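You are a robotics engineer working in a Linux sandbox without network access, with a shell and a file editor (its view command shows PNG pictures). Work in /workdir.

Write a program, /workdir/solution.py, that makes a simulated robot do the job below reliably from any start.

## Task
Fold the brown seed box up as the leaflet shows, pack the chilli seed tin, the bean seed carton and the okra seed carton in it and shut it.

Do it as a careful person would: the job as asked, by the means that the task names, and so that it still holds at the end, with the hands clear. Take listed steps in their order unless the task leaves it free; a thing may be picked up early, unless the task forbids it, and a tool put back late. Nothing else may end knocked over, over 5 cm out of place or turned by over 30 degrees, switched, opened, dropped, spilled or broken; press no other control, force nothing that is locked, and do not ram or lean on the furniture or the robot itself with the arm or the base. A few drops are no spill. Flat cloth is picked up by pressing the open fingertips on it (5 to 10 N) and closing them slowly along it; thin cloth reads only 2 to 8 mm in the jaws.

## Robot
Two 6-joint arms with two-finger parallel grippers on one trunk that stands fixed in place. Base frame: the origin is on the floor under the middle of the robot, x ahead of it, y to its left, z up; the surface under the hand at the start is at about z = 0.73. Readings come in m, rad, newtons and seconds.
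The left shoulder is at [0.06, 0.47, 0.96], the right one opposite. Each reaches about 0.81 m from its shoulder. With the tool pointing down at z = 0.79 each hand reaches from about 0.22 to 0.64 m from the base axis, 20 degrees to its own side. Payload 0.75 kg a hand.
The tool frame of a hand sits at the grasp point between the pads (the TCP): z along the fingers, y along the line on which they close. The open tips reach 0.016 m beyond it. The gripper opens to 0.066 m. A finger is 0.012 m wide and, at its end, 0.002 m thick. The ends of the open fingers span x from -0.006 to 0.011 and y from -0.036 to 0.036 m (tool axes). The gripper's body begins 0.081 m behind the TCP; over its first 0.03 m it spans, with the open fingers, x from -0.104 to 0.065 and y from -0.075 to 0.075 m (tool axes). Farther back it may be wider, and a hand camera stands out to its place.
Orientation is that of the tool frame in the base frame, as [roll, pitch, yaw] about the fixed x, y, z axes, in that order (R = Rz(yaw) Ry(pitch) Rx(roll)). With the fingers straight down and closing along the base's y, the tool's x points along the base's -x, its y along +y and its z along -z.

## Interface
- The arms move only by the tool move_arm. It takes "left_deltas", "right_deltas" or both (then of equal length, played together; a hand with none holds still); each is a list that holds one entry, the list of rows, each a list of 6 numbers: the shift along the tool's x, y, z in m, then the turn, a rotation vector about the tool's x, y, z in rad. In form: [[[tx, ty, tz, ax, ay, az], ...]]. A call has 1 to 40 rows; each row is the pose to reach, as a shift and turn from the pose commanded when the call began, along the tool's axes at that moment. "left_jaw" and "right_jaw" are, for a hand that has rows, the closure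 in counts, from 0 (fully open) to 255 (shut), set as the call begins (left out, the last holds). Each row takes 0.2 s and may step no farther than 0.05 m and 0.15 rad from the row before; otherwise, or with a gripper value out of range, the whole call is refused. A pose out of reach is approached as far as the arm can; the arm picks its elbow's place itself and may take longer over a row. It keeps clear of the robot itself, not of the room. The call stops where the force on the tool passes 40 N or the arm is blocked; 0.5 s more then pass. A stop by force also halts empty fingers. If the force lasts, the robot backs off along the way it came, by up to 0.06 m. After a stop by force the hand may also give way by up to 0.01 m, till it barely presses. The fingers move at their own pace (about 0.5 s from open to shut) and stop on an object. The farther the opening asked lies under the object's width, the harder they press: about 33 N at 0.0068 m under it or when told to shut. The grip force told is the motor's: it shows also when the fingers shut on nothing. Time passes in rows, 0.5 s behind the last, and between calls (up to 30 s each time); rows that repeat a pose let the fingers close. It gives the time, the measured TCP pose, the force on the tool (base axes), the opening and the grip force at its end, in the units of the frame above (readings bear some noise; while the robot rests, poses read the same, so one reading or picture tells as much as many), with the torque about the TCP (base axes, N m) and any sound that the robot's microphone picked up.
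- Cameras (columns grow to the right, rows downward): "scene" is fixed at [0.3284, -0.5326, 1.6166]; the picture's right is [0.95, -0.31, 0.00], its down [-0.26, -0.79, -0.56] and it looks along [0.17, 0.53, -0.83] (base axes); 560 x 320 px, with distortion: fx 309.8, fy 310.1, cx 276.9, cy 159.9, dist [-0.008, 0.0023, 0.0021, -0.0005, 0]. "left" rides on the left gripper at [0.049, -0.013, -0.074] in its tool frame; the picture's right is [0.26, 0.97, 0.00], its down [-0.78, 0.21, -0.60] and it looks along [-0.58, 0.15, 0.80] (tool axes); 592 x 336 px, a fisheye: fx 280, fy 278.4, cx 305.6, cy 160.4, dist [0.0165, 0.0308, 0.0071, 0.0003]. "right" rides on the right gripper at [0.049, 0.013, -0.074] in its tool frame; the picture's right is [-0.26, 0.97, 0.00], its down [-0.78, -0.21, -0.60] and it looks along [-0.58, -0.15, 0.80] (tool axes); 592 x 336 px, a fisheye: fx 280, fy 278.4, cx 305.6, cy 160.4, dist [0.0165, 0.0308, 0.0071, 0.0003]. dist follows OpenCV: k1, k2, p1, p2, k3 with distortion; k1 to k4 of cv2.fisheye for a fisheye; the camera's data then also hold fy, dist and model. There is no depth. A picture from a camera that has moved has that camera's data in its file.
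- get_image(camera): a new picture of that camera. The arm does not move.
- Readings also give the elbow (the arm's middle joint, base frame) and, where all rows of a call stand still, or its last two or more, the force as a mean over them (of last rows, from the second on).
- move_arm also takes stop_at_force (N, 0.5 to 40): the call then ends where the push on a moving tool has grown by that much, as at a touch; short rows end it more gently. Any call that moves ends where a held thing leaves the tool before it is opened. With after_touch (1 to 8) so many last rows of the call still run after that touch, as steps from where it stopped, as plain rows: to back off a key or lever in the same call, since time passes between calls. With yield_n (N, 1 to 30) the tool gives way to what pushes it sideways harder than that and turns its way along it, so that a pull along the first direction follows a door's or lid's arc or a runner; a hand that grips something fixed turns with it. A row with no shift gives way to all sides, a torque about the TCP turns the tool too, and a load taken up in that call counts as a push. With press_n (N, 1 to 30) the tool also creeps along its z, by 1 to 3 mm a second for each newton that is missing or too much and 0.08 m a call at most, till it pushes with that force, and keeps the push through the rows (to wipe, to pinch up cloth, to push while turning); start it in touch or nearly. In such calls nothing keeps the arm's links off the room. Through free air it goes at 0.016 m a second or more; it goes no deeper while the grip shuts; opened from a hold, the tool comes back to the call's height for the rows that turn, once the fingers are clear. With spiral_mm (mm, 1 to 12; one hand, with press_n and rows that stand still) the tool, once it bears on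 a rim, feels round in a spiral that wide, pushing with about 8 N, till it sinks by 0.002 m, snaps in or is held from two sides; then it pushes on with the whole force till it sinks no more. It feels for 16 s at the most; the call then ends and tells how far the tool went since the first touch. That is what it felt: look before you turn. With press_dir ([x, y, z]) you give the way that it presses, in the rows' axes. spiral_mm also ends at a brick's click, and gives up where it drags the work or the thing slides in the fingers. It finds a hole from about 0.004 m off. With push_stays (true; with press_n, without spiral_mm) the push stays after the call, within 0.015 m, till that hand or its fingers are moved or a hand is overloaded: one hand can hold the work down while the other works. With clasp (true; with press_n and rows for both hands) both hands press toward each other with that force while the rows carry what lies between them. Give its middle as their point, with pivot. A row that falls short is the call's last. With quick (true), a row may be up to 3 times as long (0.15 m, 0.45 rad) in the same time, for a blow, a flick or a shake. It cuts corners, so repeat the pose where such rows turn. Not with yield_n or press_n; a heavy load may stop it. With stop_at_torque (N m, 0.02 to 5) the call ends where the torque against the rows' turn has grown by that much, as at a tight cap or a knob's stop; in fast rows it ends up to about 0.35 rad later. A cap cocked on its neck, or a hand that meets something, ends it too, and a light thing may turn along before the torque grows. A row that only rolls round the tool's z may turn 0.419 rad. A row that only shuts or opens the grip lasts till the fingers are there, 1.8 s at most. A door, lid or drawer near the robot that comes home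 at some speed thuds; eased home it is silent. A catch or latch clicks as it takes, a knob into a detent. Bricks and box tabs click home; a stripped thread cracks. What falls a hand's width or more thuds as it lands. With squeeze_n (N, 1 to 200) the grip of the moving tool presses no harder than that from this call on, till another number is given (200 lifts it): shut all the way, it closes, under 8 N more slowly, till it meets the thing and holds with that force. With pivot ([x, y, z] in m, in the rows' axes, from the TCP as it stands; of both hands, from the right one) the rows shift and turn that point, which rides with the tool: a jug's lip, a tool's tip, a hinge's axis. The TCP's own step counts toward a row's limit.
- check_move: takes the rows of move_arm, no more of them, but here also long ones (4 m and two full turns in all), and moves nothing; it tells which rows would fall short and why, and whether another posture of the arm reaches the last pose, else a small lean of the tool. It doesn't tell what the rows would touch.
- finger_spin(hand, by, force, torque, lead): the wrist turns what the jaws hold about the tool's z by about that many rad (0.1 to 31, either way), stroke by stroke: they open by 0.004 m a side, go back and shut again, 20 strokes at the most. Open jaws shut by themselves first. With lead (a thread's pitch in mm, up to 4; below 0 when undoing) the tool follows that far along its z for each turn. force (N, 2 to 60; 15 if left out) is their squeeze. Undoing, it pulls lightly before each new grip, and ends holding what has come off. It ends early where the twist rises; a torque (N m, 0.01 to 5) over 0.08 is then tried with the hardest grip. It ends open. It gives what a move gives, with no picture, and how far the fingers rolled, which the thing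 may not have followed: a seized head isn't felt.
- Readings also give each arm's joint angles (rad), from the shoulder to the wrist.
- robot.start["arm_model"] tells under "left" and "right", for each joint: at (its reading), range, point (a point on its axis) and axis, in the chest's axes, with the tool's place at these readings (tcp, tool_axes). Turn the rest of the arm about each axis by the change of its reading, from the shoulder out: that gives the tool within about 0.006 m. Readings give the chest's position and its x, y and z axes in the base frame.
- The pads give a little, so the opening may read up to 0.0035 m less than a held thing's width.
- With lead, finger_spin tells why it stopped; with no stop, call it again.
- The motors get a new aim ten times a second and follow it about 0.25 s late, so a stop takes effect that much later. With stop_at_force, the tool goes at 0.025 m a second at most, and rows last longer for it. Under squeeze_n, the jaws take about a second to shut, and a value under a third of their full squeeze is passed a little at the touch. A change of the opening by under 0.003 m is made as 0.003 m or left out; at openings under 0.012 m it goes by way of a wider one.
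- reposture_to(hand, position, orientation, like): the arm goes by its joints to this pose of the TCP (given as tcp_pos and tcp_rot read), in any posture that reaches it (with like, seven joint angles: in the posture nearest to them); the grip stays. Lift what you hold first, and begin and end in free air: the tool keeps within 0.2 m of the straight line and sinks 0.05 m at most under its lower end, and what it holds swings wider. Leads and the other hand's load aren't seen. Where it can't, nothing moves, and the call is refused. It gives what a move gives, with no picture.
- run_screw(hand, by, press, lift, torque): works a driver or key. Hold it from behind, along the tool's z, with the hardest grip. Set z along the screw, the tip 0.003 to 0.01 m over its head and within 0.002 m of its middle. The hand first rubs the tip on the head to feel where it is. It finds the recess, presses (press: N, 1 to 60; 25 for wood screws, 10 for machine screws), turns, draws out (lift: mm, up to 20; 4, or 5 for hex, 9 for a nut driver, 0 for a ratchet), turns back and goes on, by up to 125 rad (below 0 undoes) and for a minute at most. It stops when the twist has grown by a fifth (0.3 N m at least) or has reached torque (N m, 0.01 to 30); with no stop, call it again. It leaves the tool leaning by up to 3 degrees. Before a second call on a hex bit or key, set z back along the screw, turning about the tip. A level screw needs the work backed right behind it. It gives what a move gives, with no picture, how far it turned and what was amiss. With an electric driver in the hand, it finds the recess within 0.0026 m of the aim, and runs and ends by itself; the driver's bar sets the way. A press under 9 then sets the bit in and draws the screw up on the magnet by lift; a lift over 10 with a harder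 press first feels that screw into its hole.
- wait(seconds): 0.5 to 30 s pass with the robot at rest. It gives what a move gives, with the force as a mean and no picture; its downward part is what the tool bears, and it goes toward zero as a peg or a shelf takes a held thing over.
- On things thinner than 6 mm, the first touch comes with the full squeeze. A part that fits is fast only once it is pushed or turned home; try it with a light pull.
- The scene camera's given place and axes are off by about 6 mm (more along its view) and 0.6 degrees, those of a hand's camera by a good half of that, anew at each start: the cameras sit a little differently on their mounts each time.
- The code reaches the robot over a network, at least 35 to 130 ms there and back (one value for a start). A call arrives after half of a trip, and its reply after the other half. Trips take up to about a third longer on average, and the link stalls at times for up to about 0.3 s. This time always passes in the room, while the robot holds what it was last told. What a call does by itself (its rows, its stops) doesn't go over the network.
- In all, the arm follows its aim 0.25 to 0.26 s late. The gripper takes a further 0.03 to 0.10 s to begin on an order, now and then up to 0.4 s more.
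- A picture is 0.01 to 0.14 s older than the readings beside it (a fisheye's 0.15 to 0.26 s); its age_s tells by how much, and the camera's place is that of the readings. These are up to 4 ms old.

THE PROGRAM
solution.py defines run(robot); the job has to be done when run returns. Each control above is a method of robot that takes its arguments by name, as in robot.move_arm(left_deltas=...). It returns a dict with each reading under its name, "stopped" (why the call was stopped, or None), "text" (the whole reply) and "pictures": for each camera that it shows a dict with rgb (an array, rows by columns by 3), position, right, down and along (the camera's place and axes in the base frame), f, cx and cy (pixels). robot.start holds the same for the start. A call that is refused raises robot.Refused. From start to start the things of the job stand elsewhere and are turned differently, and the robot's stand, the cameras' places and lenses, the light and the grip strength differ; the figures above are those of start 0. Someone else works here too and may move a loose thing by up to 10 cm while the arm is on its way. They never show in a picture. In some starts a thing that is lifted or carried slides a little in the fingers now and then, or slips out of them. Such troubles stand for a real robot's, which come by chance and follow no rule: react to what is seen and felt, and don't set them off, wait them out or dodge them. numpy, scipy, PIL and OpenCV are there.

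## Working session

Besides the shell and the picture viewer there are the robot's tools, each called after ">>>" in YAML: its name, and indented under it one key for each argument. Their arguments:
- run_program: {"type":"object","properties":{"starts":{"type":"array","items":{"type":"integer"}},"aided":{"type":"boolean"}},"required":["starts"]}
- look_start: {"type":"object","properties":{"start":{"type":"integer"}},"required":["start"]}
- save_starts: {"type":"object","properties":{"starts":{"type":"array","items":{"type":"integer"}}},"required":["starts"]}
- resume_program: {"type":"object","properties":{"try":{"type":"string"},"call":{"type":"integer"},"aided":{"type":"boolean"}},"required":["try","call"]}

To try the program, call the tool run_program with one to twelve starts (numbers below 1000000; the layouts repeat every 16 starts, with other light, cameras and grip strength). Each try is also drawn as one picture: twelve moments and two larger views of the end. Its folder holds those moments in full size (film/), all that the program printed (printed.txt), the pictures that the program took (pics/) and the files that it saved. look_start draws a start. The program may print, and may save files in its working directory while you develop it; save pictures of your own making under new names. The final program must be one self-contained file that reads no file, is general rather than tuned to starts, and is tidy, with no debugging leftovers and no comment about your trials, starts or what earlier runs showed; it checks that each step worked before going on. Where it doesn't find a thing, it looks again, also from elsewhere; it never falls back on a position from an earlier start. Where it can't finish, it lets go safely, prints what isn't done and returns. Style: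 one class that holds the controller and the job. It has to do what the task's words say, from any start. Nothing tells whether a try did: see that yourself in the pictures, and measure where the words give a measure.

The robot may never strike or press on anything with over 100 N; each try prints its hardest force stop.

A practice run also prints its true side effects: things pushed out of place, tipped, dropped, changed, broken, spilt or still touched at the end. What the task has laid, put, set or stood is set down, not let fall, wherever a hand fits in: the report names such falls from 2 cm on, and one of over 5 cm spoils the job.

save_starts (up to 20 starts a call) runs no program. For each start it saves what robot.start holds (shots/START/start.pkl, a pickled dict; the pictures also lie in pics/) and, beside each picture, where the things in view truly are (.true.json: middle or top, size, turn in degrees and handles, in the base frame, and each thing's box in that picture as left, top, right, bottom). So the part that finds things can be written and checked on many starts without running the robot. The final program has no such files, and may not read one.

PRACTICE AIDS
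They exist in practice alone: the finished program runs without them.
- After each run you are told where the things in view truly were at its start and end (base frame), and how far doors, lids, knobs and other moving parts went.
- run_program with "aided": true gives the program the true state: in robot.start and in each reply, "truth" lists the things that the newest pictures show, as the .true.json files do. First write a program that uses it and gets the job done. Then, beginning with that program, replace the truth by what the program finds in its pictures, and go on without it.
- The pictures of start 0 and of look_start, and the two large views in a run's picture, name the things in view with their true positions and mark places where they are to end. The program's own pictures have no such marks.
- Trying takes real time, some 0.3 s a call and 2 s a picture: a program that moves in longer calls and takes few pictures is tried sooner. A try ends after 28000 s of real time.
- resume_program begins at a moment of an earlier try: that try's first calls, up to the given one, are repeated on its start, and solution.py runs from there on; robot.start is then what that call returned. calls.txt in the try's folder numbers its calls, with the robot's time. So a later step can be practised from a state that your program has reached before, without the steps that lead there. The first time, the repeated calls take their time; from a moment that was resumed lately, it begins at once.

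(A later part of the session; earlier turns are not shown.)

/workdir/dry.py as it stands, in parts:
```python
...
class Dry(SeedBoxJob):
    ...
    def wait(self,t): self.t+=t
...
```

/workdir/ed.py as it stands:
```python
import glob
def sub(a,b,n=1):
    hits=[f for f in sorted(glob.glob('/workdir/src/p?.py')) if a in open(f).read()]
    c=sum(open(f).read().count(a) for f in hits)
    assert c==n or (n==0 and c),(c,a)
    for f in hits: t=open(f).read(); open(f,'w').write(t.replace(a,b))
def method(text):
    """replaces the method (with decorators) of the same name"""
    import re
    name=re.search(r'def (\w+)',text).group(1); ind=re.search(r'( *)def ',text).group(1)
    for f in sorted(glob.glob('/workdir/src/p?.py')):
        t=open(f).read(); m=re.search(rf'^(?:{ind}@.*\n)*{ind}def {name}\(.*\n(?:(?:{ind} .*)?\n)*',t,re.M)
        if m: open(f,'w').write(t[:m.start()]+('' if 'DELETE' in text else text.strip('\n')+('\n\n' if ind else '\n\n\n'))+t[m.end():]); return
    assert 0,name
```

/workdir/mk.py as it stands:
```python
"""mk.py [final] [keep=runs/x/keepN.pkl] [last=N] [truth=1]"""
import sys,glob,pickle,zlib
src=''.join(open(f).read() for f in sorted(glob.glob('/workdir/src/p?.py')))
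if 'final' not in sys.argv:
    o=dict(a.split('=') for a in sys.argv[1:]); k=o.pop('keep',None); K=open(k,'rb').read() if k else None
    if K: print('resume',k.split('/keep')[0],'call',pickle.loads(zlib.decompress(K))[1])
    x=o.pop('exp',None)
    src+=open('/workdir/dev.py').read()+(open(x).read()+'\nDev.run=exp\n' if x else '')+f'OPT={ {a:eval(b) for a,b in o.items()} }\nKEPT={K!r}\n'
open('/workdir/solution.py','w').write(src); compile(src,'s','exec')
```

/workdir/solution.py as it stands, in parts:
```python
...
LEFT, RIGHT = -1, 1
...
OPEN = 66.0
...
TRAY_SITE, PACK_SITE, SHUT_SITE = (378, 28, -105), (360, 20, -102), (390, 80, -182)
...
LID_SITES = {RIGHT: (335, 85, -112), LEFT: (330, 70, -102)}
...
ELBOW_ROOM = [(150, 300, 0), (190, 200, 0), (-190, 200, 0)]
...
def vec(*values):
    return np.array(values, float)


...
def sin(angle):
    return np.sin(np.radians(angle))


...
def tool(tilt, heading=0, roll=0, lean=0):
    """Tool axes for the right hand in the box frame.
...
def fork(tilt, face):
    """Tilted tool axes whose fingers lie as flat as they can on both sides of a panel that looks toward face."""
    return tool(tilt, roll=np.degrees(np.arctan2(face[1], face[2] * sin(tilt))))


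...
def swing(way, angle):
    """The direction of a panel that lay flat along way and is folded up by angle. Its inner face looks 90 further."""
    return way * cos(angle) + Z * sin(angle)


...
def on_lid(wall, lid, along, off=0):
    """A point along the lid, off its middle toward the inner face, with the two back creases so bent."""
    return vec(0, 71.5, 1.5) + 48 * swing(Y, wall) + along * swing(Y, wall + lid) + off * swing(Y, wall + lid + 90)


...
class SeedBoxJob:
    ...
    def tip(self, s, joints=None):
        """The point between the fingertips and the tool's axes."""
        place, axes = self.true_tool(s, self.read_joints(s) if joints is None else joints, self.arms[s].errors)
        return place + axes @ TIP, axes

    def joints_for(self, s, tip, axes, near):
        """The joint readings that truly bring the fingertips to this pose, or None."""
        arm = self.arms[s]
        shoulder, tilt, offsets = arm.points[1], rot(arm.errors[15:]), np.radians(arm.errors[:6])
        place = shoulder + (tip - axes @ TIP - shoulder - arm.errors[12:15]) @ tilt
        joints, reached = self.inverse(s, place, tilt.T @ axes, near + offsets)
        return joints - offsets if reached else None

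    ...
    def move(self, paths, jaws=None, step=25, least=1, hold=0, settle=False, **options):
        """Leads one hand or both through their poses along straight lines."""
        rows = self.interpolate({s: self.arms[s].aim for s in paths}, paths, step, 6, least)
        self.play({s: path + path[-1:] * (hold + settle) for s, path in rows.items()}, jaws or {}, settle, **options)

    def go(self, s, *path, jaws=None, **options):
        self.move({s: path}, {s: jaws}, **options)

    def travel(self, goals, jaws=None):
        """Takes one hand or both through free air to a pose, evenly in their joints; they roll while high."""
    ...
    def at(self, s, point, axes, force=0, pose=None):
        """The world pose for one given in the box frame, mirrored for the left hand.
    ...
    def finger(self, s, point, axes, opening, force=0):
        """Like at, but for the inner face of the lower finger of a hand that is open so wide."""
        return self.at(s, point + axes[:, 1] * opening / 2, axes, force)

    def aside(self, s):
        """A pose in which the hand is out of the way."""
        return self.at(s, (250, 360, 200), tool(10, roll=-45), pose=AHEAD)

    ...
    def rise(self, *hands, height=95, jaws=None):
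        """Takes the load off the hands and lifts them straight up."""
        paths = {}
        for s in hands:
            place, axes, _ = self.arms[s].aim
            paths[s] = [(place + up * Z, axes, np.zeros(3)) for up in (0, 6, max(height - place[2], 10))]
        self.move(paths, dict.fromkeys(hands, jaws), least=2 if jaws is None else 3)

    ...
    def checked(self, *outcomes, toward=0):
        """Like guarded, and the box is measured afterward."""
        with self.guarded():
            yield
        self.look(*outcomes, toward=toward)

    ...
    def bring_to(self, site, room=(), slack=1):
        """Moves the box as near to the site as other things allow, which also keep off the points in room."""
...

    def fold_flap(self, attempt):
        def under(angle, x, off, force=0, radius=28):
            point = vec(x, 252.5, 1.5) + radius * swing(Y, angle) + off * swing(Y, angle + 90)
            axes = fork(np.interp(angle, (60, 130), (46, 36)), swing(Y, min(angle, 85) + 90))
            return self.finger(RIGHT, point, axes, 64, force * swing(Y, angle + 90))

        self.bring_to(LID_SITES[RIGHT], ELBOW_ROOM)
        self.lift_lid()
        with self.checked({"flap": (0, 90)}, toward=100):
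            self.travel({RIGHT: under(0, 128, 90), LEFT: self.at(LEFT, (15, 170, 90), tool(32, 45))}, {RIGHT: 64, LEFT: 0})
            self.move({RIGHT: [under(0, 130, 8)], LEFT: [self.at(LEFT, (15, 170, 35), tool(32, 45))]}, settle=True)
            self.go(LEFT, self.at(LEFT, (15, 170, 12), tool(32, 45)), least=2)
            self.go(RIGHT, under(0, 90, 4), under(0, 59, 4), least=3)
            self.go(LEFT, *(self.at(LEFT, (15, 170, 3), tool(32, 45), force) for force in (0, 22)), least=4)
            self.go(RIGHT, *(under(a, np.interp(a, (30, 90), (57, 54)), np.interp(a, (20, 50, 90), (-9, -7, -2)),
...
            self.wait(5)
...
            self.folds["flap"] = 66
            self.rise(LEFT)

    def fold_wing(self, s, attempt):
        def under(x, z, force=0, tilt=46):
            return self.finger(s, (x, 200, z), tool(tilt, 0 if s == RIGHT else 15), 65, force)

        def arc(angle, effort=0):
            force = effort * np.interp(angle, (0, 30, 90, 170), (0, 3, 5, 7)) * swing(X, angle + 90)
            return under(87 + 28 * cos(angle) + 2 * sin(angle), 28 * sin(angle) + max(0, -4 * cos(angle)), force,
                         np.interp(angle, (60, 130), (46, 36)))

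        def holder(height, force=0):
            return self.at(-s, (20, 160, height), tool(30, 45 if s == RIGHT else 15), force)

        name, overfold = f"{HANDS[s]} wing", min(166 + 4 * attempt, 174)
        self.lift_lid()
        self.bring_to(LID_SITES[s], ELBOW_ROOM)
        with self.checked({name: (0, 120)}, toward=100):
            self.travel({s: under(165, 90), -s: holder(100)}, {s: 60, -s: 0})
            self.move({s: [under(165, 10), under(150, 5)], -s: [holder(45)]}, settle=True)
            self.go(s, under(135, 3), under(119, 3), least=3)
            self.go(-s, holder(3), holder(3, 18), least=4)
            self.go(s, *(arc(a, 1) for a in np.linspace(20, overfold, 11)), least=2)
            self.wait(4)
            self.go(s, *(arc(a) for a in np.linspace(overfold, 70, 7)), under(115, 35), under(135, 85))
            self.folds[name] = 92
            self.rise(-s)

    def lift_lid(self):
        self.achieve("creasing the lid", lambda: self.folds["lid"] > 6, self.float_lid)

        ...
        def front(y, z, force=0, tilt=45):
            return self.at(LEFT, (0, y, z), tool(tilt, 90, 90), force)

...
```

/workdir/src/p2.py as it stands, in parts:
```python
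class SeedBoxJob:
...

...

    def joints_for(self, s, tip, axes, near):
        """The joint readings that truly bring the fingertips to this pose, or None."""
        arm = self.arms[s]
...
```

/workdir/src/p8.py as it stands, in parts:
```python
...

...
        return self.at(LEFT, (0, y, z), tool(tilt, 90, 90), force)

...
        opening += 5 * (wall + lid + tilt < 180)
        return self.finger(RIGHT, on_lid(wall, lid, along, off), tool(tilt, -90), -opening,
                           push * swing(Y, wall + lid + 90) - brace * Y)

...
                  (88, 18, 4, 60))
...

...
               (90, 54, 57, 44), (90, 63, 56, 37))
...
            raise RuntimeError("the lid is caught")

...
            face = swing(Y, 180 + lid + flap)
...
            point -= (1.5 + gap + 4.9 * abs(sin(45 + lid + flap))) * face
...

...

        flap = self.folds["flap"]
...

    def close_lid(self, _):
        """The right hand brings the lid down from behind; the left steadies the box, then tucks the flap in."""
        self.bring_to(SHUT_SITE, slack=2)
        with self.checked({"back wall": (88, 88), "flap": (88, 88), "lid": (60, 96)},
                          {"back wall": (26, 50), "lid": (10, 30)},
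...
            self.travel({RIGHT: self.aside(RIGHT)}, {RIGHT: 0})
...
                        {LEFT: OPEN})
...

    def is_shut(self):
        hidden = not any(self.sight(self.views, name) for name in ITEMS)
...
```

>>> resume_program:
  try: "runs/076_start323"
  call: 403
  aided: true

```text
start 323: the program ran to its end; ended at 1316 s after 94 calls; force stops 0; side effects: none; picture: runs/083_start323/film.png
truly, at the start (base frame, m): brown seed box middle [0.348, 0.059, 0.731], turned -46.0 degrees; chilli seed tin middle [0.336, 0.298, 0.74], turned -112.0 degrees; brown seed box inside top [0.349, 0.06, 0.733], turned -46.0 degrees; bean seed carton middle [0.29, -0.266, 0.74], turned -103.0 degrees; okra seed carton middle [0.384, -0.312, 0.74], turned -104.0 degrees; brown seed box right front ear middle [0.358, -0.092, 0.731], turned to -0.0 degrees (shut 90.0, open 0.0); brown seed box left side middle [0.267, 0.142, 0.731], turned to 0.0 degrees (shut 90.0, open 0.0); brown seed box left back ear middle [0.336, 0.208, 0.731], turned to 0.0 degrees (shut 90.0, open 0.0); brown seed box back wall middle [0.416, 0.126, 0.731], turned to -0.0 degrees (shut 90.0, open 0.0); brown seed box right side middle [0.428, -0.024, 0.731], turned to 0.0 degrees (shut 90.0, open 0.0); brown seed box front wall middle [0.279, -0.008, 0.731], turned to -0.0 degrees (shut 90.0, open 0.0); brown seed box left front ear middle [0.197, 0.074, 0.731], turned to -0.0 degrees (shut 90.0, open 0.0); brown seed box inner wall middle [0.24, -0.045, 0.731], turned to 0.0 degrees (shut 90.0, open 0.0); brown seed box wall top middle [0.259, -0.027, 0.731], turned to -0.0 degrees (shut 90.0, open 0.0); brown seed box left lid wing middle [0.41, 0.266,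 0.731], turned to 0.0 degrees (shut 90.0, open 0.0); brown seed box lid middle [0.481, 0.189, 0.731], turned to -0.0 degrees (shut 90.0, open 0.0)
truly, at the end (base frame, m): brown seed box middle [0.407, 0.084, 0.731], turned 179.0 degrees; chilli seed tin middle [0.442, 0.054, 0.743], turned 171.0 degrees; brown seed box inside top [0.407, 0.083, 0.733], turned 179.0 degrees; bean seed carton middle [0.37, 0.085, 0.743], turned 89.0 degrees; okra seed carton middle [0.449, 0.108, 0.743], turned 179.0 degrees; brown seed box lid flap middle [0.406, 0.021, 0.916], turned to -2.6 degrees (shut 90.0, open 0.0); brown seed box lid middle [0.406, -0.001, 0.833], turned to 55.0 degrees (shut 90.0, open 0.0); brown seed box right lid wing middle [0.321, 0.018, 0.831], turned to 94.1 degrees (shut 90.0, open 0.0); brown seed box wall top middle [0.408, 0.153, 0.78], turned to 79.9 degrees (shut 90.0, open 0.0); brown seed box left lid wing middle [0.494, 0.017, 0.831], turned to 87.8 degrees (shut 90.0, open 0.0); brown seed box front wall middle [0.408, 0.156, 0.756], turned to 89.5 degrees (shut 90.0, open 0.0); brown seed box inner wall middle [0.408, 0.149, 0.757], turned to 99.1 degrees (shut 90.0, open 0.0); brown seed box right back ear middle [0.341, 0.015, 0.756], turned to 86.6 degrees (shut 90.0, open 0.0); brown seed box back wall middle [0.406, -0.003, 0.75], turned to 50.1 degrees (shut 90.0, open 0.0); brown seed box left back ear middle [0.471, 0.014, 0.756], turned to 86.9 degrees (shut 90.0, open 0.0); brown seed box right side middle [0.315, 0.085, 0.756], turned to 89.5 degrees (shut 90.0, open 0.0)
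truly, parts that move: brown seed box right front ear turns from 90 (shut) to 0 (open) degrees: -0 at the start, -0 to -0 on the way, -0 at the end; brown seed box left side turns from 90 (shut) to 0 (open) degrees: 0 at the start, 0 to 89.9 on the way, 89.9 at the end; brown seed box left back ear turns from 90 (shut) to 0 (open) degrees: 0 at the start, 0 to 99.3 on the way, 86.9 at the end; brown seed box back wall turns from 90 (shut) to 0 (open) degrees: -0 at the start, -0 to 90.5 on the way, 50.1 at the end; brown seed box right side turns from 90 (shut) to 0 (open) degrees: 0 at the start, 0 to 89.5 on the way, 89.5 at the end; brown seed box front wall turns from 90 (shut) to 0 (open) degrees: -0 at the start, -0 to 90.5 on the way, 89.5 at the end; brown seed box left front ear turns from 90 (shut) to 0 (open) degrees: -0 at the start, -0 to -0 on the way, -0 at the end; brown seed box inner wall turns from 90 (shut) to 0 (open) degrees: 0 at the start, 0 to 100.3 on the way, 99.1 at the end
```

```bash
cd /workdir && cut -c1-150 runs/083*/out.txt; grep "close_lid" runs/083*/trace.txt | cut -c1-160
```

```text
  look0 q0.41 #383 [ 389.2   82.8 -181.5] err [-6.8  1.8 -0.5] fw=90(90) wt=82(80) iw=98(99) bw=90(50)! l=64(55)! f=87(-3)! ls=90 lfe=90 lbe=88(87) lw
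  look1 q0.40 #383 [ 390.3   82.6 -181. ] err [-5.7  1.6  0. ] bw=49(50) l=30(55)! f=48(-3)!
  look2 q0.72 #383 [ 391.4   82.3 -180.9] err [-4.6  1.3  0.1] l=50(55) f=46(-3)! lw=89(92)
  look3 q0.92 #383 [ 390.6   82.7 -181. ] err [-5.4  1.7  0. ] l=55(55) f=-5(-3)
  look4 q0.35 #403 [ 396.    86.5 -180.1] err [-6.   1.5 -0.1] bw=89(50)! l=71(55)! f=89(-3)!
  look5 q0.37 #403 [ 396.    86.6 -180.1] err [-6.   1.6 -0.1] bw=26(50)! l=18(55)! f=-5(-3)
  look6 q0.91 #403 [ 396.8   86.4 -179.9] err [-5.2  1.4  0.1] bw=50(50) l=56(55) f=-8(-3)!
  look7 q0.41 #423 [ 407.4   90.7 -179.9] err [-5.6  1.7  0.1] bw=91(50)! l=68(55)! f=89(-3)!
  look8 q0.38 #423 [ 407.2   90.7 -179.9] err [-5.8  1.7  0.1] bw=26(50)! l=18(55)! f=-9(-3)!
  look9 q0.92 #423 [ 407.5   90.6 -179.7] err [-5.5  1.6  0.3] bw=50(50) l=56(55) f=-7(-3)
  look10 q0.38 #443 [ 414.4   93.7 -179.5] err [-5.6  1.7 -0.5] bw=91(50)! l=67(55)! f=90(-3)!
  look11 q0.37 #443 [ 414.5   93.8 -179.5] err [-5.5  1.8 -0.5] bw=25(50)! l=18(55)! f=-7(-3) lbe=92(87)! rbe=91(87)
  look12 q0.90 #443 [ 415.1   93.9 -179.2] err [-4.9  1.9 -0.2] bw=49(50) l=57(55) lbe=92(87) rbe=91(87)
  look13 q0.89 #452 [ 393.5   81.9 -181.4] err [-5.5  1.9  0.6] f=-8(-3) lbe=91(87)
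  look14 q0.39 #472 [ 400.8   86.2 -180.8] err [-6.2  2.2  0.2] bw=88(50)! l=71(55)! f=88(-3)! lbe=91(87)
  look15 q0.37 #472 [ 400.9   86.2 -180.6] err [-6.1  2.2  0.4] bw=26(50)! l=18(55)! f=-8(-3)!
  look16 q0.92 #472 [ 401.4   86.  -180.4] err [-5.6  2.   0.6] bw=50(50) l=56(55) f=-9(-3)!
Traceback (most recent call last):
  File "solution.py", line 1554, in run
    try: j.run()
         ~~~~~^^
  File "solution.py", line 1568, in exp
    self.shut()
    ~~~~~~~~~^^
  File "solution.py", line 1438, in shut
    self.achieve("shutting the lid", self.is_shut, self.close_lid)
    ~~~~~~~~~~~~^^^^^^^^^^^^^^^^^^^^^^^^^^^^^^^^^^^^^^^^^^^^^^^^^^
  File "solution.py", line 842, in achieve
    raise RuntimeError(f"{what} did not work")
RuntimeError: shutting the lid did not work
END 472 1315.8 fw=90 wt=80 iw=99 bw=50 l=55 f=-3 ls=90 lbe=87 lw=88 rs=90 rbe=87 rw=94
#384 close_lid | r 25,329,201 e -0,-4,1 F -10,-6,1 w0 | box -5,2,-0 t0 ls=90
#385 close_lid | l 2,-99,89 e 2,1,-1 F -3,1,4 w66 | r 1,293,127 e 1,3,-3 F 1,-1,5 w0 | box -5,2,-0 t0 
#386 close_lid | l 2,-90,29 e 2,0,-1 F 9,-4,6 w66 | r 3,250,57 e 3,0,-3 F 6,2,6 w0 | box -5,2,-0 t0 
#387 close_lid | l 2,-77,31 e 2,0,1 F 9,-5,4 w66 | box -5,2,-0 t0 
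#388 close_lid | r -7,69,74 e -7,-6,22 F 6,14,17 w0 | box -11,-5,1 t0 bw=64 l=61 lbe=99 rbe=103
#389 close_lid | r 0,134,68 e 0,-1,0 F -3,-3,3 w0 | box -9,1,-0 t0 bw=52 l=56 lbe=87 rbe=87
#390 close_lid | r -0,160,54 e -0,0,1 F -2,-3,2 w65 | box -9,1,-0 t0 
#391 close_lid | r 3,50,54 e 3,1,-2 F 9,11,4 w65 | box -9,1,-0 t0 bw=85 l=72 lbe=89 rbe=89
#392 close_lid | l -0,-67,138 e -0,-1,-1 F -3,1,5 w66 | box -9,1,-0 t0 
#394 close_lid | l 2,-60,59 e 2,5,3 F 0,1,6 w66 | r 7,47,38 e 7,1,-7 F 11,14,5 w65 | box -10,0,1 t0 bw=88 l=90 f=0
#395 close_lid | l 1,-59,89 e 1,-1,-1 F 12,-9,1 w66 | box -10,0,1 t0 
#396 close_lid | l 1,-57,54 e 1,1,1 F -9,7,14 w66 | r 1,42,44 e 1,-4,3 F 3,4,3 w66 | box -12,-2,1 t0 f=-22
#398 close_lid | r 0,148,153 e 0,-2,3 F -10,-10,-4 w65 | box -11,-3,1 t0 f=-30
#404 close_lid | r 40,339,200 e 2,3,-0 F -11,-6,1 w0 | box -5,1,-0 t0 
#405 close_lid | l 0,-100,89 e 0,-0,-1 F -4,1,5 w66 | r 1,290,128 e 1,0,-2 F -2,-0,4 w0 | box -5,1,-0 t0 
#406 close_lid | l 4,-91,29 e 4,-1,-1 F 8,-4,7 w66 | r -1,252,56 e -1,2,-3 F 8,3,6 w0 | box -5,1,-0 t0 
#407 close_lid | l 1,-77,30 e 1,-0,-0 F 9,-6,6 w66 | box -5,1,-0 t0 
#408 close_lid | r -7,67,77 e -7,-8,25 F 8,14,18 w0 | box -12,-5,1 t0 bw=63 l=61 lbe=99 lw=89 rbe=104
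#409 close_lid | r -1,134,69 e -1,-1,1 F -2,-2,4 w0 | box -12,0,-0 t0 bw=52 l=56 lbe=87 rbe=87
#410 close_lid | r -1,160,55 e -1,-0,2 F -2,-3,4 w66 | box -12,0,-0 t0 
#411 close_lid | r 1,49,55 e 1,0,-1 F 10,12,4 w66 | box -15,1,-0 t0 bw=86 l=69 lbe=89 rbe=89
#412 close_lid | l 1,-65,140 e 1,0,-0 F -3,2,5 w66 | box -15,0,-0 t0 
#414 close_lid | l 2,-58,58 e 2,6,3 F -2,5,4 w66 | r 8,45,37 e 8,-1,-7 F 10,12,5 w66 | box -14,-2,-0 t0 bw=88 l=90 f=-1
#415 close_lid | l 0,-60,89 e 0,-2,-1 F 10,-9,1 w66 | box -14,-2,-0 t0 f=-4
#416 close_lid | l 3,-58,52 e 3,0,-1 F 1,-1,14 w66 | r 0,41,45 e 0,-4,4 F 10,13,2 w66 | box -16,-3,-0 t0 l=92 f=-32
#418 close_lid | r 1,148,152 e 1,-2,2 F -10,-11,-3 w66 | box -16,-3,-0 t0 f=-37
#424 close_lid | r 50,341,204 e 0,0,4 F -10,-6,1 w0 | box -6,2,-0 t0 
#425 close_lid | l 0,-99,90 e 0,1,0 F -2,2,5 w66 | r 1,289,127 e 1,-1,-3 F -2,-1,4 w0 | box -6,2,-0 t0 
#426 close_lid | l 1,-91,29 e 1,-1,-1 F 9,-5,6 w66 | r 0,250,58 e 0,1,-1 F 8,3,6 w0 | box -6,2,-0 t0 
#427 close_lid | l 1,-76,29 e 1,1,-1 F 11,-5,6 w66 | box -6,2,-0 t0 
#428 close_lid | r -6,68,75 e -6,-7,24 F 8,16,20 w0 | box -13,-4,1 t0 bw=64 l=61 lbe=99 lw=88 rbe=105
#429 close_lid | r 0,133,68 e 0,-1,0 F -2,-1,4 w0 | box -12,1,1 t0 bw=52 l=56 lbe=87 rbe=87
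#430 close_lid | r 0,159,54 e 0,-1,0 F -3,-3,2 w66 | box -12,1,1 t0 
#431 close_lid | r 2,49,56 e 2,1,-1 F 12,14,5 w66 | box -12,2,1 t0 bw=86 l=69 lbe=89 rbe=89
#432 close_lid | l 1,-62,142 e 1,3,2 F -3,2,5 w66 | box -12,1,1 t0 
#434 close_lid | l 2,-58,58 e 2,7,3 F -5,4,5 w66 | r 7,46,38 e 7,0,-7 F 9,12,4 w66 | box -12,-0,-0 t0 bw=89 l=89 f=-0
#435 close_lid | l -0,-58,91 e -0,0,1 F 12,-8,0 w66 | box -12,-0,-0 t0 
#436 close_lid | l 3,-57,52 e 3,1,-1 F -1,2,13 w66 | r 1,42,44 e 1,-3,3 F 12,16,2 w66 | box -13,-1,1 t0 l=92 f=-30
#438 close_lid | r -3,147,153 e -3,-3,3 F -11,-11,-3 w66 | box -13,-1,1 t0 bw=88 f=-36
#453 close_lid | r 25,330,201 e -1,-2,1 F -10,-6,0 w0 | box -6,2,-1 t0 
#454 close_lid | l 1,-101,89 e 1,-1,-1 F -4,1,6 w66 | r 0,292,127 e 0,2,-3 F 1,-0,3 w0 | box -6,2,-1 t0 
#455 close_lid | l 2,-91,30 e 2,-1,-0 F 9,-4,7 w66 | r -0,249,57 e -0,-1,-2 F 7,3,6 w0 | box -6,2,-1 t0 
#456 close_lid | l 2,-78,30 e 2,-1,-0 F 9,-5,6 w66 | box -6,2,-1 t0 
#457 close_lid | r -7,70,75 e -7,-5,23 F 8,15,19 w0 | box -12,-5,1 t0 bw=61 l=63 lbe=99 rbe=102
#458 close_lid | r 1,135,68 e 1,0,0 F -2,-3,3 w0 | box -11,-0,0 t0 bw=52 l=56 lbe=87 rbe=87
#459 close_lid | r 2,162,53 e 2,2,-0 F -3,-2,4 w66 | box -11,1,0 t0 
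#460 close_lid | r 2,50,55 e 2,1,-2 F 9,11,3 w66 | box -12,1,0 t0 bw=85 l=72 lbe=89 rbe=89
#461 close_lid | l 0,-66,138 e 0,-1,-2 F -4,2,5 w66 | box -12,1,0 t0 
#463 close_lid | l 0,-59,59 e 0,5,3 F -2,3,6 w66 | r 6,47,38 e 6,2,-7 F 10,13,4 w66 | box -13,1,0 t0 bw=88 l=91 f=-1
#464 close_lid | l 1,-58,90 e 1,-0,-0 F 11,-9,1 w66 | box -13,1,0 t0 
#465 close_lid | l 2,-57,53 e 2,1,-0 F 3,-0,14 w66 | r 1,42,44 e 1,-4,3 F 9,11,2 w66 | box -14,-2,1 t0 f=-29
#467 close_lid | r 0,149,153 e 0,-1,3 F -10,-10,-2 w66 | box -13,-2,1 t0 l=92 f=-33
```

```bash
cd /workdir && cat > e1.py <<'E'
from ed import *
method('''
    def close_lid(self, _):
        """The right hand brings the lid down from behind; the left steadies the box, then tucks the flap in."""
        self.bring_to(SHUT_SITE, slack=2)
        with self.checked({"back wall": (88, 88), "flap": (88, 88), "lid": (60, 96)},
                          {"back wall": (26, 50), "lid": (10, 30)},
                          {"back wall": (40, 54), "lid": (30, 60), "flap": (36, 80)},
                          {"back wall": (44, 54), "lid": (46, 60), "flap": (-24, 36)}):
            self.travel({RIGHT: self.aside(RIGHT)}, {RIGHT: 0})
            self.travel({LEFT: self.in_front(-100, 90), RIGHT: self.at(RIGHT, (0, 290, 130), tool(50, -90))},
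                        {LEFT: OPEN})
            self.move({LEFT: [self.in_front(-90, 30)], RIGHT: [self.behind(8, 15, 140, 65, 0)]}, settle=True)
            self.go(LEFT, self.in_front(-77, 30), least=3)
            if self.folds["lid"] < 30:
                self.set_back_wall()
            self.lower_lid()
            self.tuck_flap()
            self.press_lid()
''')
sub('''    def close_lid(self, _):
''','''    def in_front(self, y, z, force=0, tilt=45):
        """A pose of the left hand with both fingers side by side, pointing at the box from its front."""
        return self.at(LEFT, (0, y, z), tool(tilt, 90, 90), force)

    def behind(self, wall, lid, along, tilt, opening=OPEN, push=0, brace=0, off=-1.5):
        """A pose of the right hand with its upper finger on the lid; the lower one braces the back wall."""
        opening += 5 * (wall + lid + tilt < 180)
        return self.finger(RIGHT, on_lid(wall, lid, along, off), tool(tilt, -90), -opening,
                           push * swing(Y, wall + lid + 90) - brace * Y)

    def set_back_wall(self):
        """Pushes the back wall upright for a while, so that it later rises before the lid bends."""
        rising = ((25, 15, 122, 65), (40, 17, 118, 65), (55, 20, 95, 62), (66, 20, 58, 60), (76, 18, 20, 60),
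                  (88, 18, 4, 60))
        sinking = ((76, 18, 20, 60), (60, 18, 45, 60), (40, 18, 45, 60))
        self.go(RIGHT, *(self.behind(*row, 0, 200 / (48 + row[2])) for row in rising), least=5, hold=10)
        self.go(RIGHT, *(self.behind(*row, 0) for row in sinking), least=4)

    def lower_lid(self):
        """Swings the lid over till its wings are between the sides."""
        arc = ((47, 18, 52, 60), (60, 18, 53, 63), (75, 20, 55, 65), (90, 30, 57, 64), (90, 42, 57, 54),
               (90, 54, 57, 44), (90, 63, 56, 37))
        self.go(RIGHT, self.behind(40, 18, 62, 60), jaws=OPEN, least=4, settle=True)
        self.go(RIGHT, *(self.behind(*row, push=(row[0] + row[1] - 65) / 25) for row in arc), least=5)
        if self.shortfall(RIGHT) > 12:
            raise RuntimeError("the lid is caught")

    def tuck_flap(self):
        """Bends the flap in and keeps it so while the lid comes down, till it is behind the front wall."""
        def on_flap(lid, flap, push=0, gap=0):
            face = swing(Y, 180 + lid + flap)
            point = on_lid(90, lid, 133) + np.interp(lid, (72, 81), (32, 15)) * swing(Y, 90 + lid + flap)
            point -= (1.5 + gap + 4.9 * abs(sin(45 + lid + flap))) * face
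            return self.in_front(*point[1:], push * face)

        def on_top(lid, _, push):
            return self.behind(90, lid, 56, 68 - lid / 2, push=(lid - 50) / 4, brace=0.7 * push)

        flap = self.folds["flap"]
        self.go(LEFT, self.in_front(-100, 35), self.in_front(-115, 140 - flap),
                on_flap(63, flap, gap=25), on_flap(63, flap, gap=8))
        for rows in ([*np.linspace((63, flap, 1), (65, 114, 4.5), 5), (72, 113, 4), (77, 108, 3)], [(81, 100, 3)]):
            self.move({LEFT: [on_flap(*row) for row in rows], RIGHT: [on_top(*row) for row in rows]}, least=5)
            if self.shortfall(LEFT) > 12:
                raise RuntimeError("the flap is caught")

    def press_lid(self):
        """Presses the lid home at its front edge and takes the hands off."""
        self.go(LEFT, self.in_front(-75, 62), self.in_front(-75, 100), self.in_front(-58, 90, tilt=20), least=3)
        self.move({LEFT: [self.in_front(-58, 53, force, 20) for force in (0, 6, 12)],
                   RIGHT: [self.behind(90, 90, 56, 24, brace=3, off=-5)]}, least=5)
        self.wait(5)
        self.go(RIGHT, *(self.at(RIGHT, point, tool(24, -90)) for point in ((0, 70, 70), (0, 150, 150))), least=3)
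        self.rise(LEFT, height=130)

    def close_lid(self, _):
''')
sub('''    def joints_for(self, s, tip, axes, near):
''','''    def shortfall(self, s):
        """How far the fingertips are from where they were last sent."""
        return np.linalg.norm(self.tip(s)[0] - self.arms[s].aim[0])

    def joints_for(self, s, tip, axes, near):
''')
E
grep -c "def in_front" src/p8.py; python3 e1.py; cat dry.py | head -30; python3 dry.py 3 | tail -5; python3 mk.py final; awk 'length>120{print FILENAME":"FNR": "length}' src/p?.py; python3 -m pyflakes solution.py
```

```text
0
"""dry.py layout... : kinematic run with contact checks"""
from off import *
import functools,traceback,os
from scipy.spatial import cKDTree
def _box(x,y,d,st=6):
    g=np.stack(np.meshgrid(*[np.linspace(a,b,max(2,int(abs(b-a)/st)+1)) for a,b in(x,y,d)],indexing='ij'),-1).reshape(-1,3); return g*[1,1,-1]
@functools.lru_cache(None)
def gripper(w):
    G={'rail':_box((-28,22),(-62,62),(97,127),5),'mount':_box((-28,22),(-42-w/2,42+w/2),(82,100),5),'cam':_box((20,62),(-25,25),(78,127),5),'dummy':_box((-107,-25),(-25,25),(97,127),5),'wrist':_box((-35,30),(-35,35),(127,240),12)}
    G['f']=np.array([(x,s*(w/2+y),-d) for s in (1,-1) for d in np.arange(0,97,2.5) for x in np.linspace(-4.9-.344*min(d,62),4.9+.213*min(d,70),2+int(d/10)) for y in(.09*min(d,60),2.5+.39*min(d,60))])
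    return G
short=lambda n:''.join(w[0] for w in n.split())
class Dry(SeedBoxJob):
    notes={}
    def play(self,rows,jaws,settle,**k):
        who=[f for f in traceback.extract_stack() if f.name not in('play','move','go','travel','<lambda>','photograph','tour','<listcomp>','pin','rise')][-1]; key=f'{who.name}:{who.lineno}'
        q={s:a.joints for s,a in self.arms.items()}; aim={s:a.aim for s,a in self.arms.items()}
        SeedBoxJob.play(self,rows,jaws,settle,**k); hit=set(); gap=99; far={}
        T=placed(self.pose,self.folds) if self.pose is not None else {}
        for i in range(len(next(iter(rows.values())))):
            C={}
            for s in HANDS:
                p,R,_=rows[s][i] if s in rows else aim[s]; G={g:p+P@R.T for g,P in gripper(round(self.arms[s].jaws)).items()}; C[s]=np.vstack(list(G.values()))[::3]; h=HANDS[s][0]
                if s not in rows: continue
                q[s]=self.joints_for(s,p,R,q[s])
                if abs(q[s][4])<.15: hit.add(h+':SING')
                if abs(q[s][5])>2.9: hit.add(h+':q6')
                if np.linalg.norm(p-200*R[:,2]-self.arms[s].points[1])>578: far[h]=max(far.get(h,0),np.linalg.norm(p-200*R[:,2]-self.arms[s].points[1]))
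                if ((C[s][:,0]<195)&(C[s][:,2]<100)).any(): hit.add(h+':BODY')
                for g,W in G.items():
    lower_lid:1413 r:cam:f r:cam:l r:mount:f r:mount:l
    lower_lid:1414 r:cam:f r:cam:l r:dummy:f r:dummy:l r:dummy:lw r:mount:f r:mount:l r:rail:f r:rail:l r:wrist:f r:wrist:l
    tuck_flap:1433 r:mount:l
    press_lid:1443 r:mount:f r:rail:f
shutting the box t=943 n=293 pics=76 [ 390.   80. -182.]
src/p4.py:39: 125
src/p5.py:94: 121
src/p6.py:119: 125
src/p6.py:156: 121
src/p7.py:31: 123
src/p7.py:37: 126
src/p7.py:39: 138
src/p7.py:87: 130
src/p7.py:91: 146
python3.13: No module named pyflakes
```

```bash
cd /workdir && grep -c "def in_front\|def shortfall" src/p8.py src/p2.py; awk 'length>120{print FILENAME":"FNR": "$0}' src/p?.py; ls runs | tail -3
```

```text
src/p8.py:1
src/p2.py:1
src/p4.py:39:                     moved = {name: np.mean(ends) for name, ends in ranges.items() if not ends[0] - 5 < folds[name] < ends[1]}
src/p5.py:94:         self.travel({LEFT: self.at(LEFT, point - 75 * axes[:, 2], axes), RIGHT: self.aside(RIGHT)}, {LEFT: 32, RIGHT: 0})
src/p6.py:119:             self.go(LEFT, *(under(a, 71, -4) for a in range(80, 44, -5)), under(45, 110, -4), under(60, 120, -4, radius=120))
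src/p6.py:156:         self.travel({LEFT: self.astride(125, -135), RIGHT: self.at(RIGHT, (46, 18, 85), tool(18))}, {LEFT: 48, RIGHT: 0})
src/p7.py:31:             self.travel({RIGHT: under(0, 128, 90), LEFT: self.at(LEFT, (15, 170, 90), tool(32, 45))}, {RIGHT: 64, LEFT: 0})
src/p7.py:37:                                    np.interp(a, (15, 40, 100), (5, 4, 3.5))) for a in np.linspace(20, 122 + 6 * attempt, 20)))
src/p7.py:39:             self.go(RIGHT, *(under(a, 54, -4) for a in range(110, 59, -10)), under(55, 110, -4, radius=40), under(70, 110, -4, radius=90))
src/p7.py:87:             self.travel({RIGHT: under(0, 0, 150, 90), LEFT: self.at(LEFT, (30, -32, 90), tool(18, 20, 90))}, {RIGHT: 60, LEFT: 0})
src/p7.py:91:             self.go(RIGHT, *(under(a, 15, np.interp(a, (10, 70), (74, 68)), np.interp(a, (10, 70), (-9, -2)), 2) for a in np.linspace(0, 84, 18)))
081_start323
082_start323
083_start323
```

```bash
cd /workdir && cat > e1.py <<'E'
from ed import *
sub('''moved = {name: np.mean(ends) for name, ends in ranges.items() if not ends[0] - 5 < folds[name] < ends[1]}''',
'''moved = {name: (low + high) / 2 for name, (low, high) in ranges.items()
                             if not low - 5 < folds[name] < high}''')
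sub('''RIGHT: self.aside(RIGHT)}, {LEFT: 32, RIGHT: 0})''','''RIGHT: self.aside(RIGHT)},
                    {LEFT: 32, RIGHT: 0})''')
sub('''for a in range(80, 44, -5)), under(45, 110, -4), under(60''','''for a in range(80, 44, -5)),
                    under(45, 110, -4), under(60''')
sub('''(46, 18, 85), tool(18))}, {LEFT: 48, RIGHT: 0})''','''(46, 18, 85), tool(18))},
                    {LEFT: 48, RIGHT: 0})''')
method('''
    def fold_flap(self, attempt):
        """Folds the flap with a finger that comes under it from the side. It stays springy enough to hold the lid."""
        def under(angle, x, off, force=0, radius=28):
            point = vec(x, 252.5, 1.5) + radius * swing(Y, angle) + off * swing(Y, angle + 90)
            axes = fork(np.interp(angle, (60, 130), (46, 36)), swing(Y, min(angle, 85) + 90))
            return self.finger(RIGHT, point, axes, 64, force * swing(Y, angle + 90))

        def arc(angle):
            return under(angle, np.interp(angle, (30, 90), (57, 54)), np.interp(angle, (20, 50, 90), (-9, -7, -2)),
                         np.interp(angle, (15, 40, 100), (5, 4, 3.5)))

        def holder(height, force=0):
            return self.at(LEFT, (15, 170, height), tool(32, 45), force)

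        self.bring_to(LID_SITES[RIGHT], ELBOW_ROOM)
        self.lift_lid()
        with self.checked({"flap": (0, 90)}, toward=100):
            self.travel({RIGHT: under(0, 128, 90), LEFT: holder(90)}, {RIGHT: 64, LEFT: 0})
            self.move({RIGHT: [under(0, 130, 8)], LEFT: [holder(35)]}, settle=True)
            self.go(LEFT, holder(12), least=2)
            self.go(RIGHT, under(0, 90, 4), under(0, 59, 4), least=3)
            self.go(LEFT, holder(3), holder(3, 22), least=4)
            self.go(RIGHT, *(arc(a) for a in np.linspace(20, 122 + 6 * attempt, 20)))
            self.wait(5)
            self.go(RIGHT, *(under(a, 54, -4) for a in range(110, 59, -10)),
                    under(55, 110, -4, radius=40), under(70, 110, -4, radius=90))
            self.folds["flap"] = 66
            self.rise(LEFT)
''')
sub('''(30, -32, 90), tool(18, 20, 90))}, {RIGHT: 60, LEFT: 0})''','''(30, -32, 90), tool(18, 20, 90))},
                        {RIGHT: 60, LEFT: 0})''')
sub('''(-9, -2)), 2) for a in np.linspace(0, 84, 18)))''','''(-9, -2)), 2)
                             for a in np.linspace(0, 84, 18)))''')
sub('''    def fold_wing(self, s, attempt):
''','''    def fold_wing(self, s, attempt):
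        """Lays a wing nearly flat onto the pinned lid, so that it springs back to just past square."""
''')
E
python3 e1.py; awk 'length>120{print FILENAME":"FNR": "$0}' src/p?.py; python3 dry.py 3 | tail -1; python3 mk.py final; wc solution.py
```

```text
shutting the box t=943 n=293 pics=76 [ 390.   80. -182.]
 1513  9707 81245 solution.py
```

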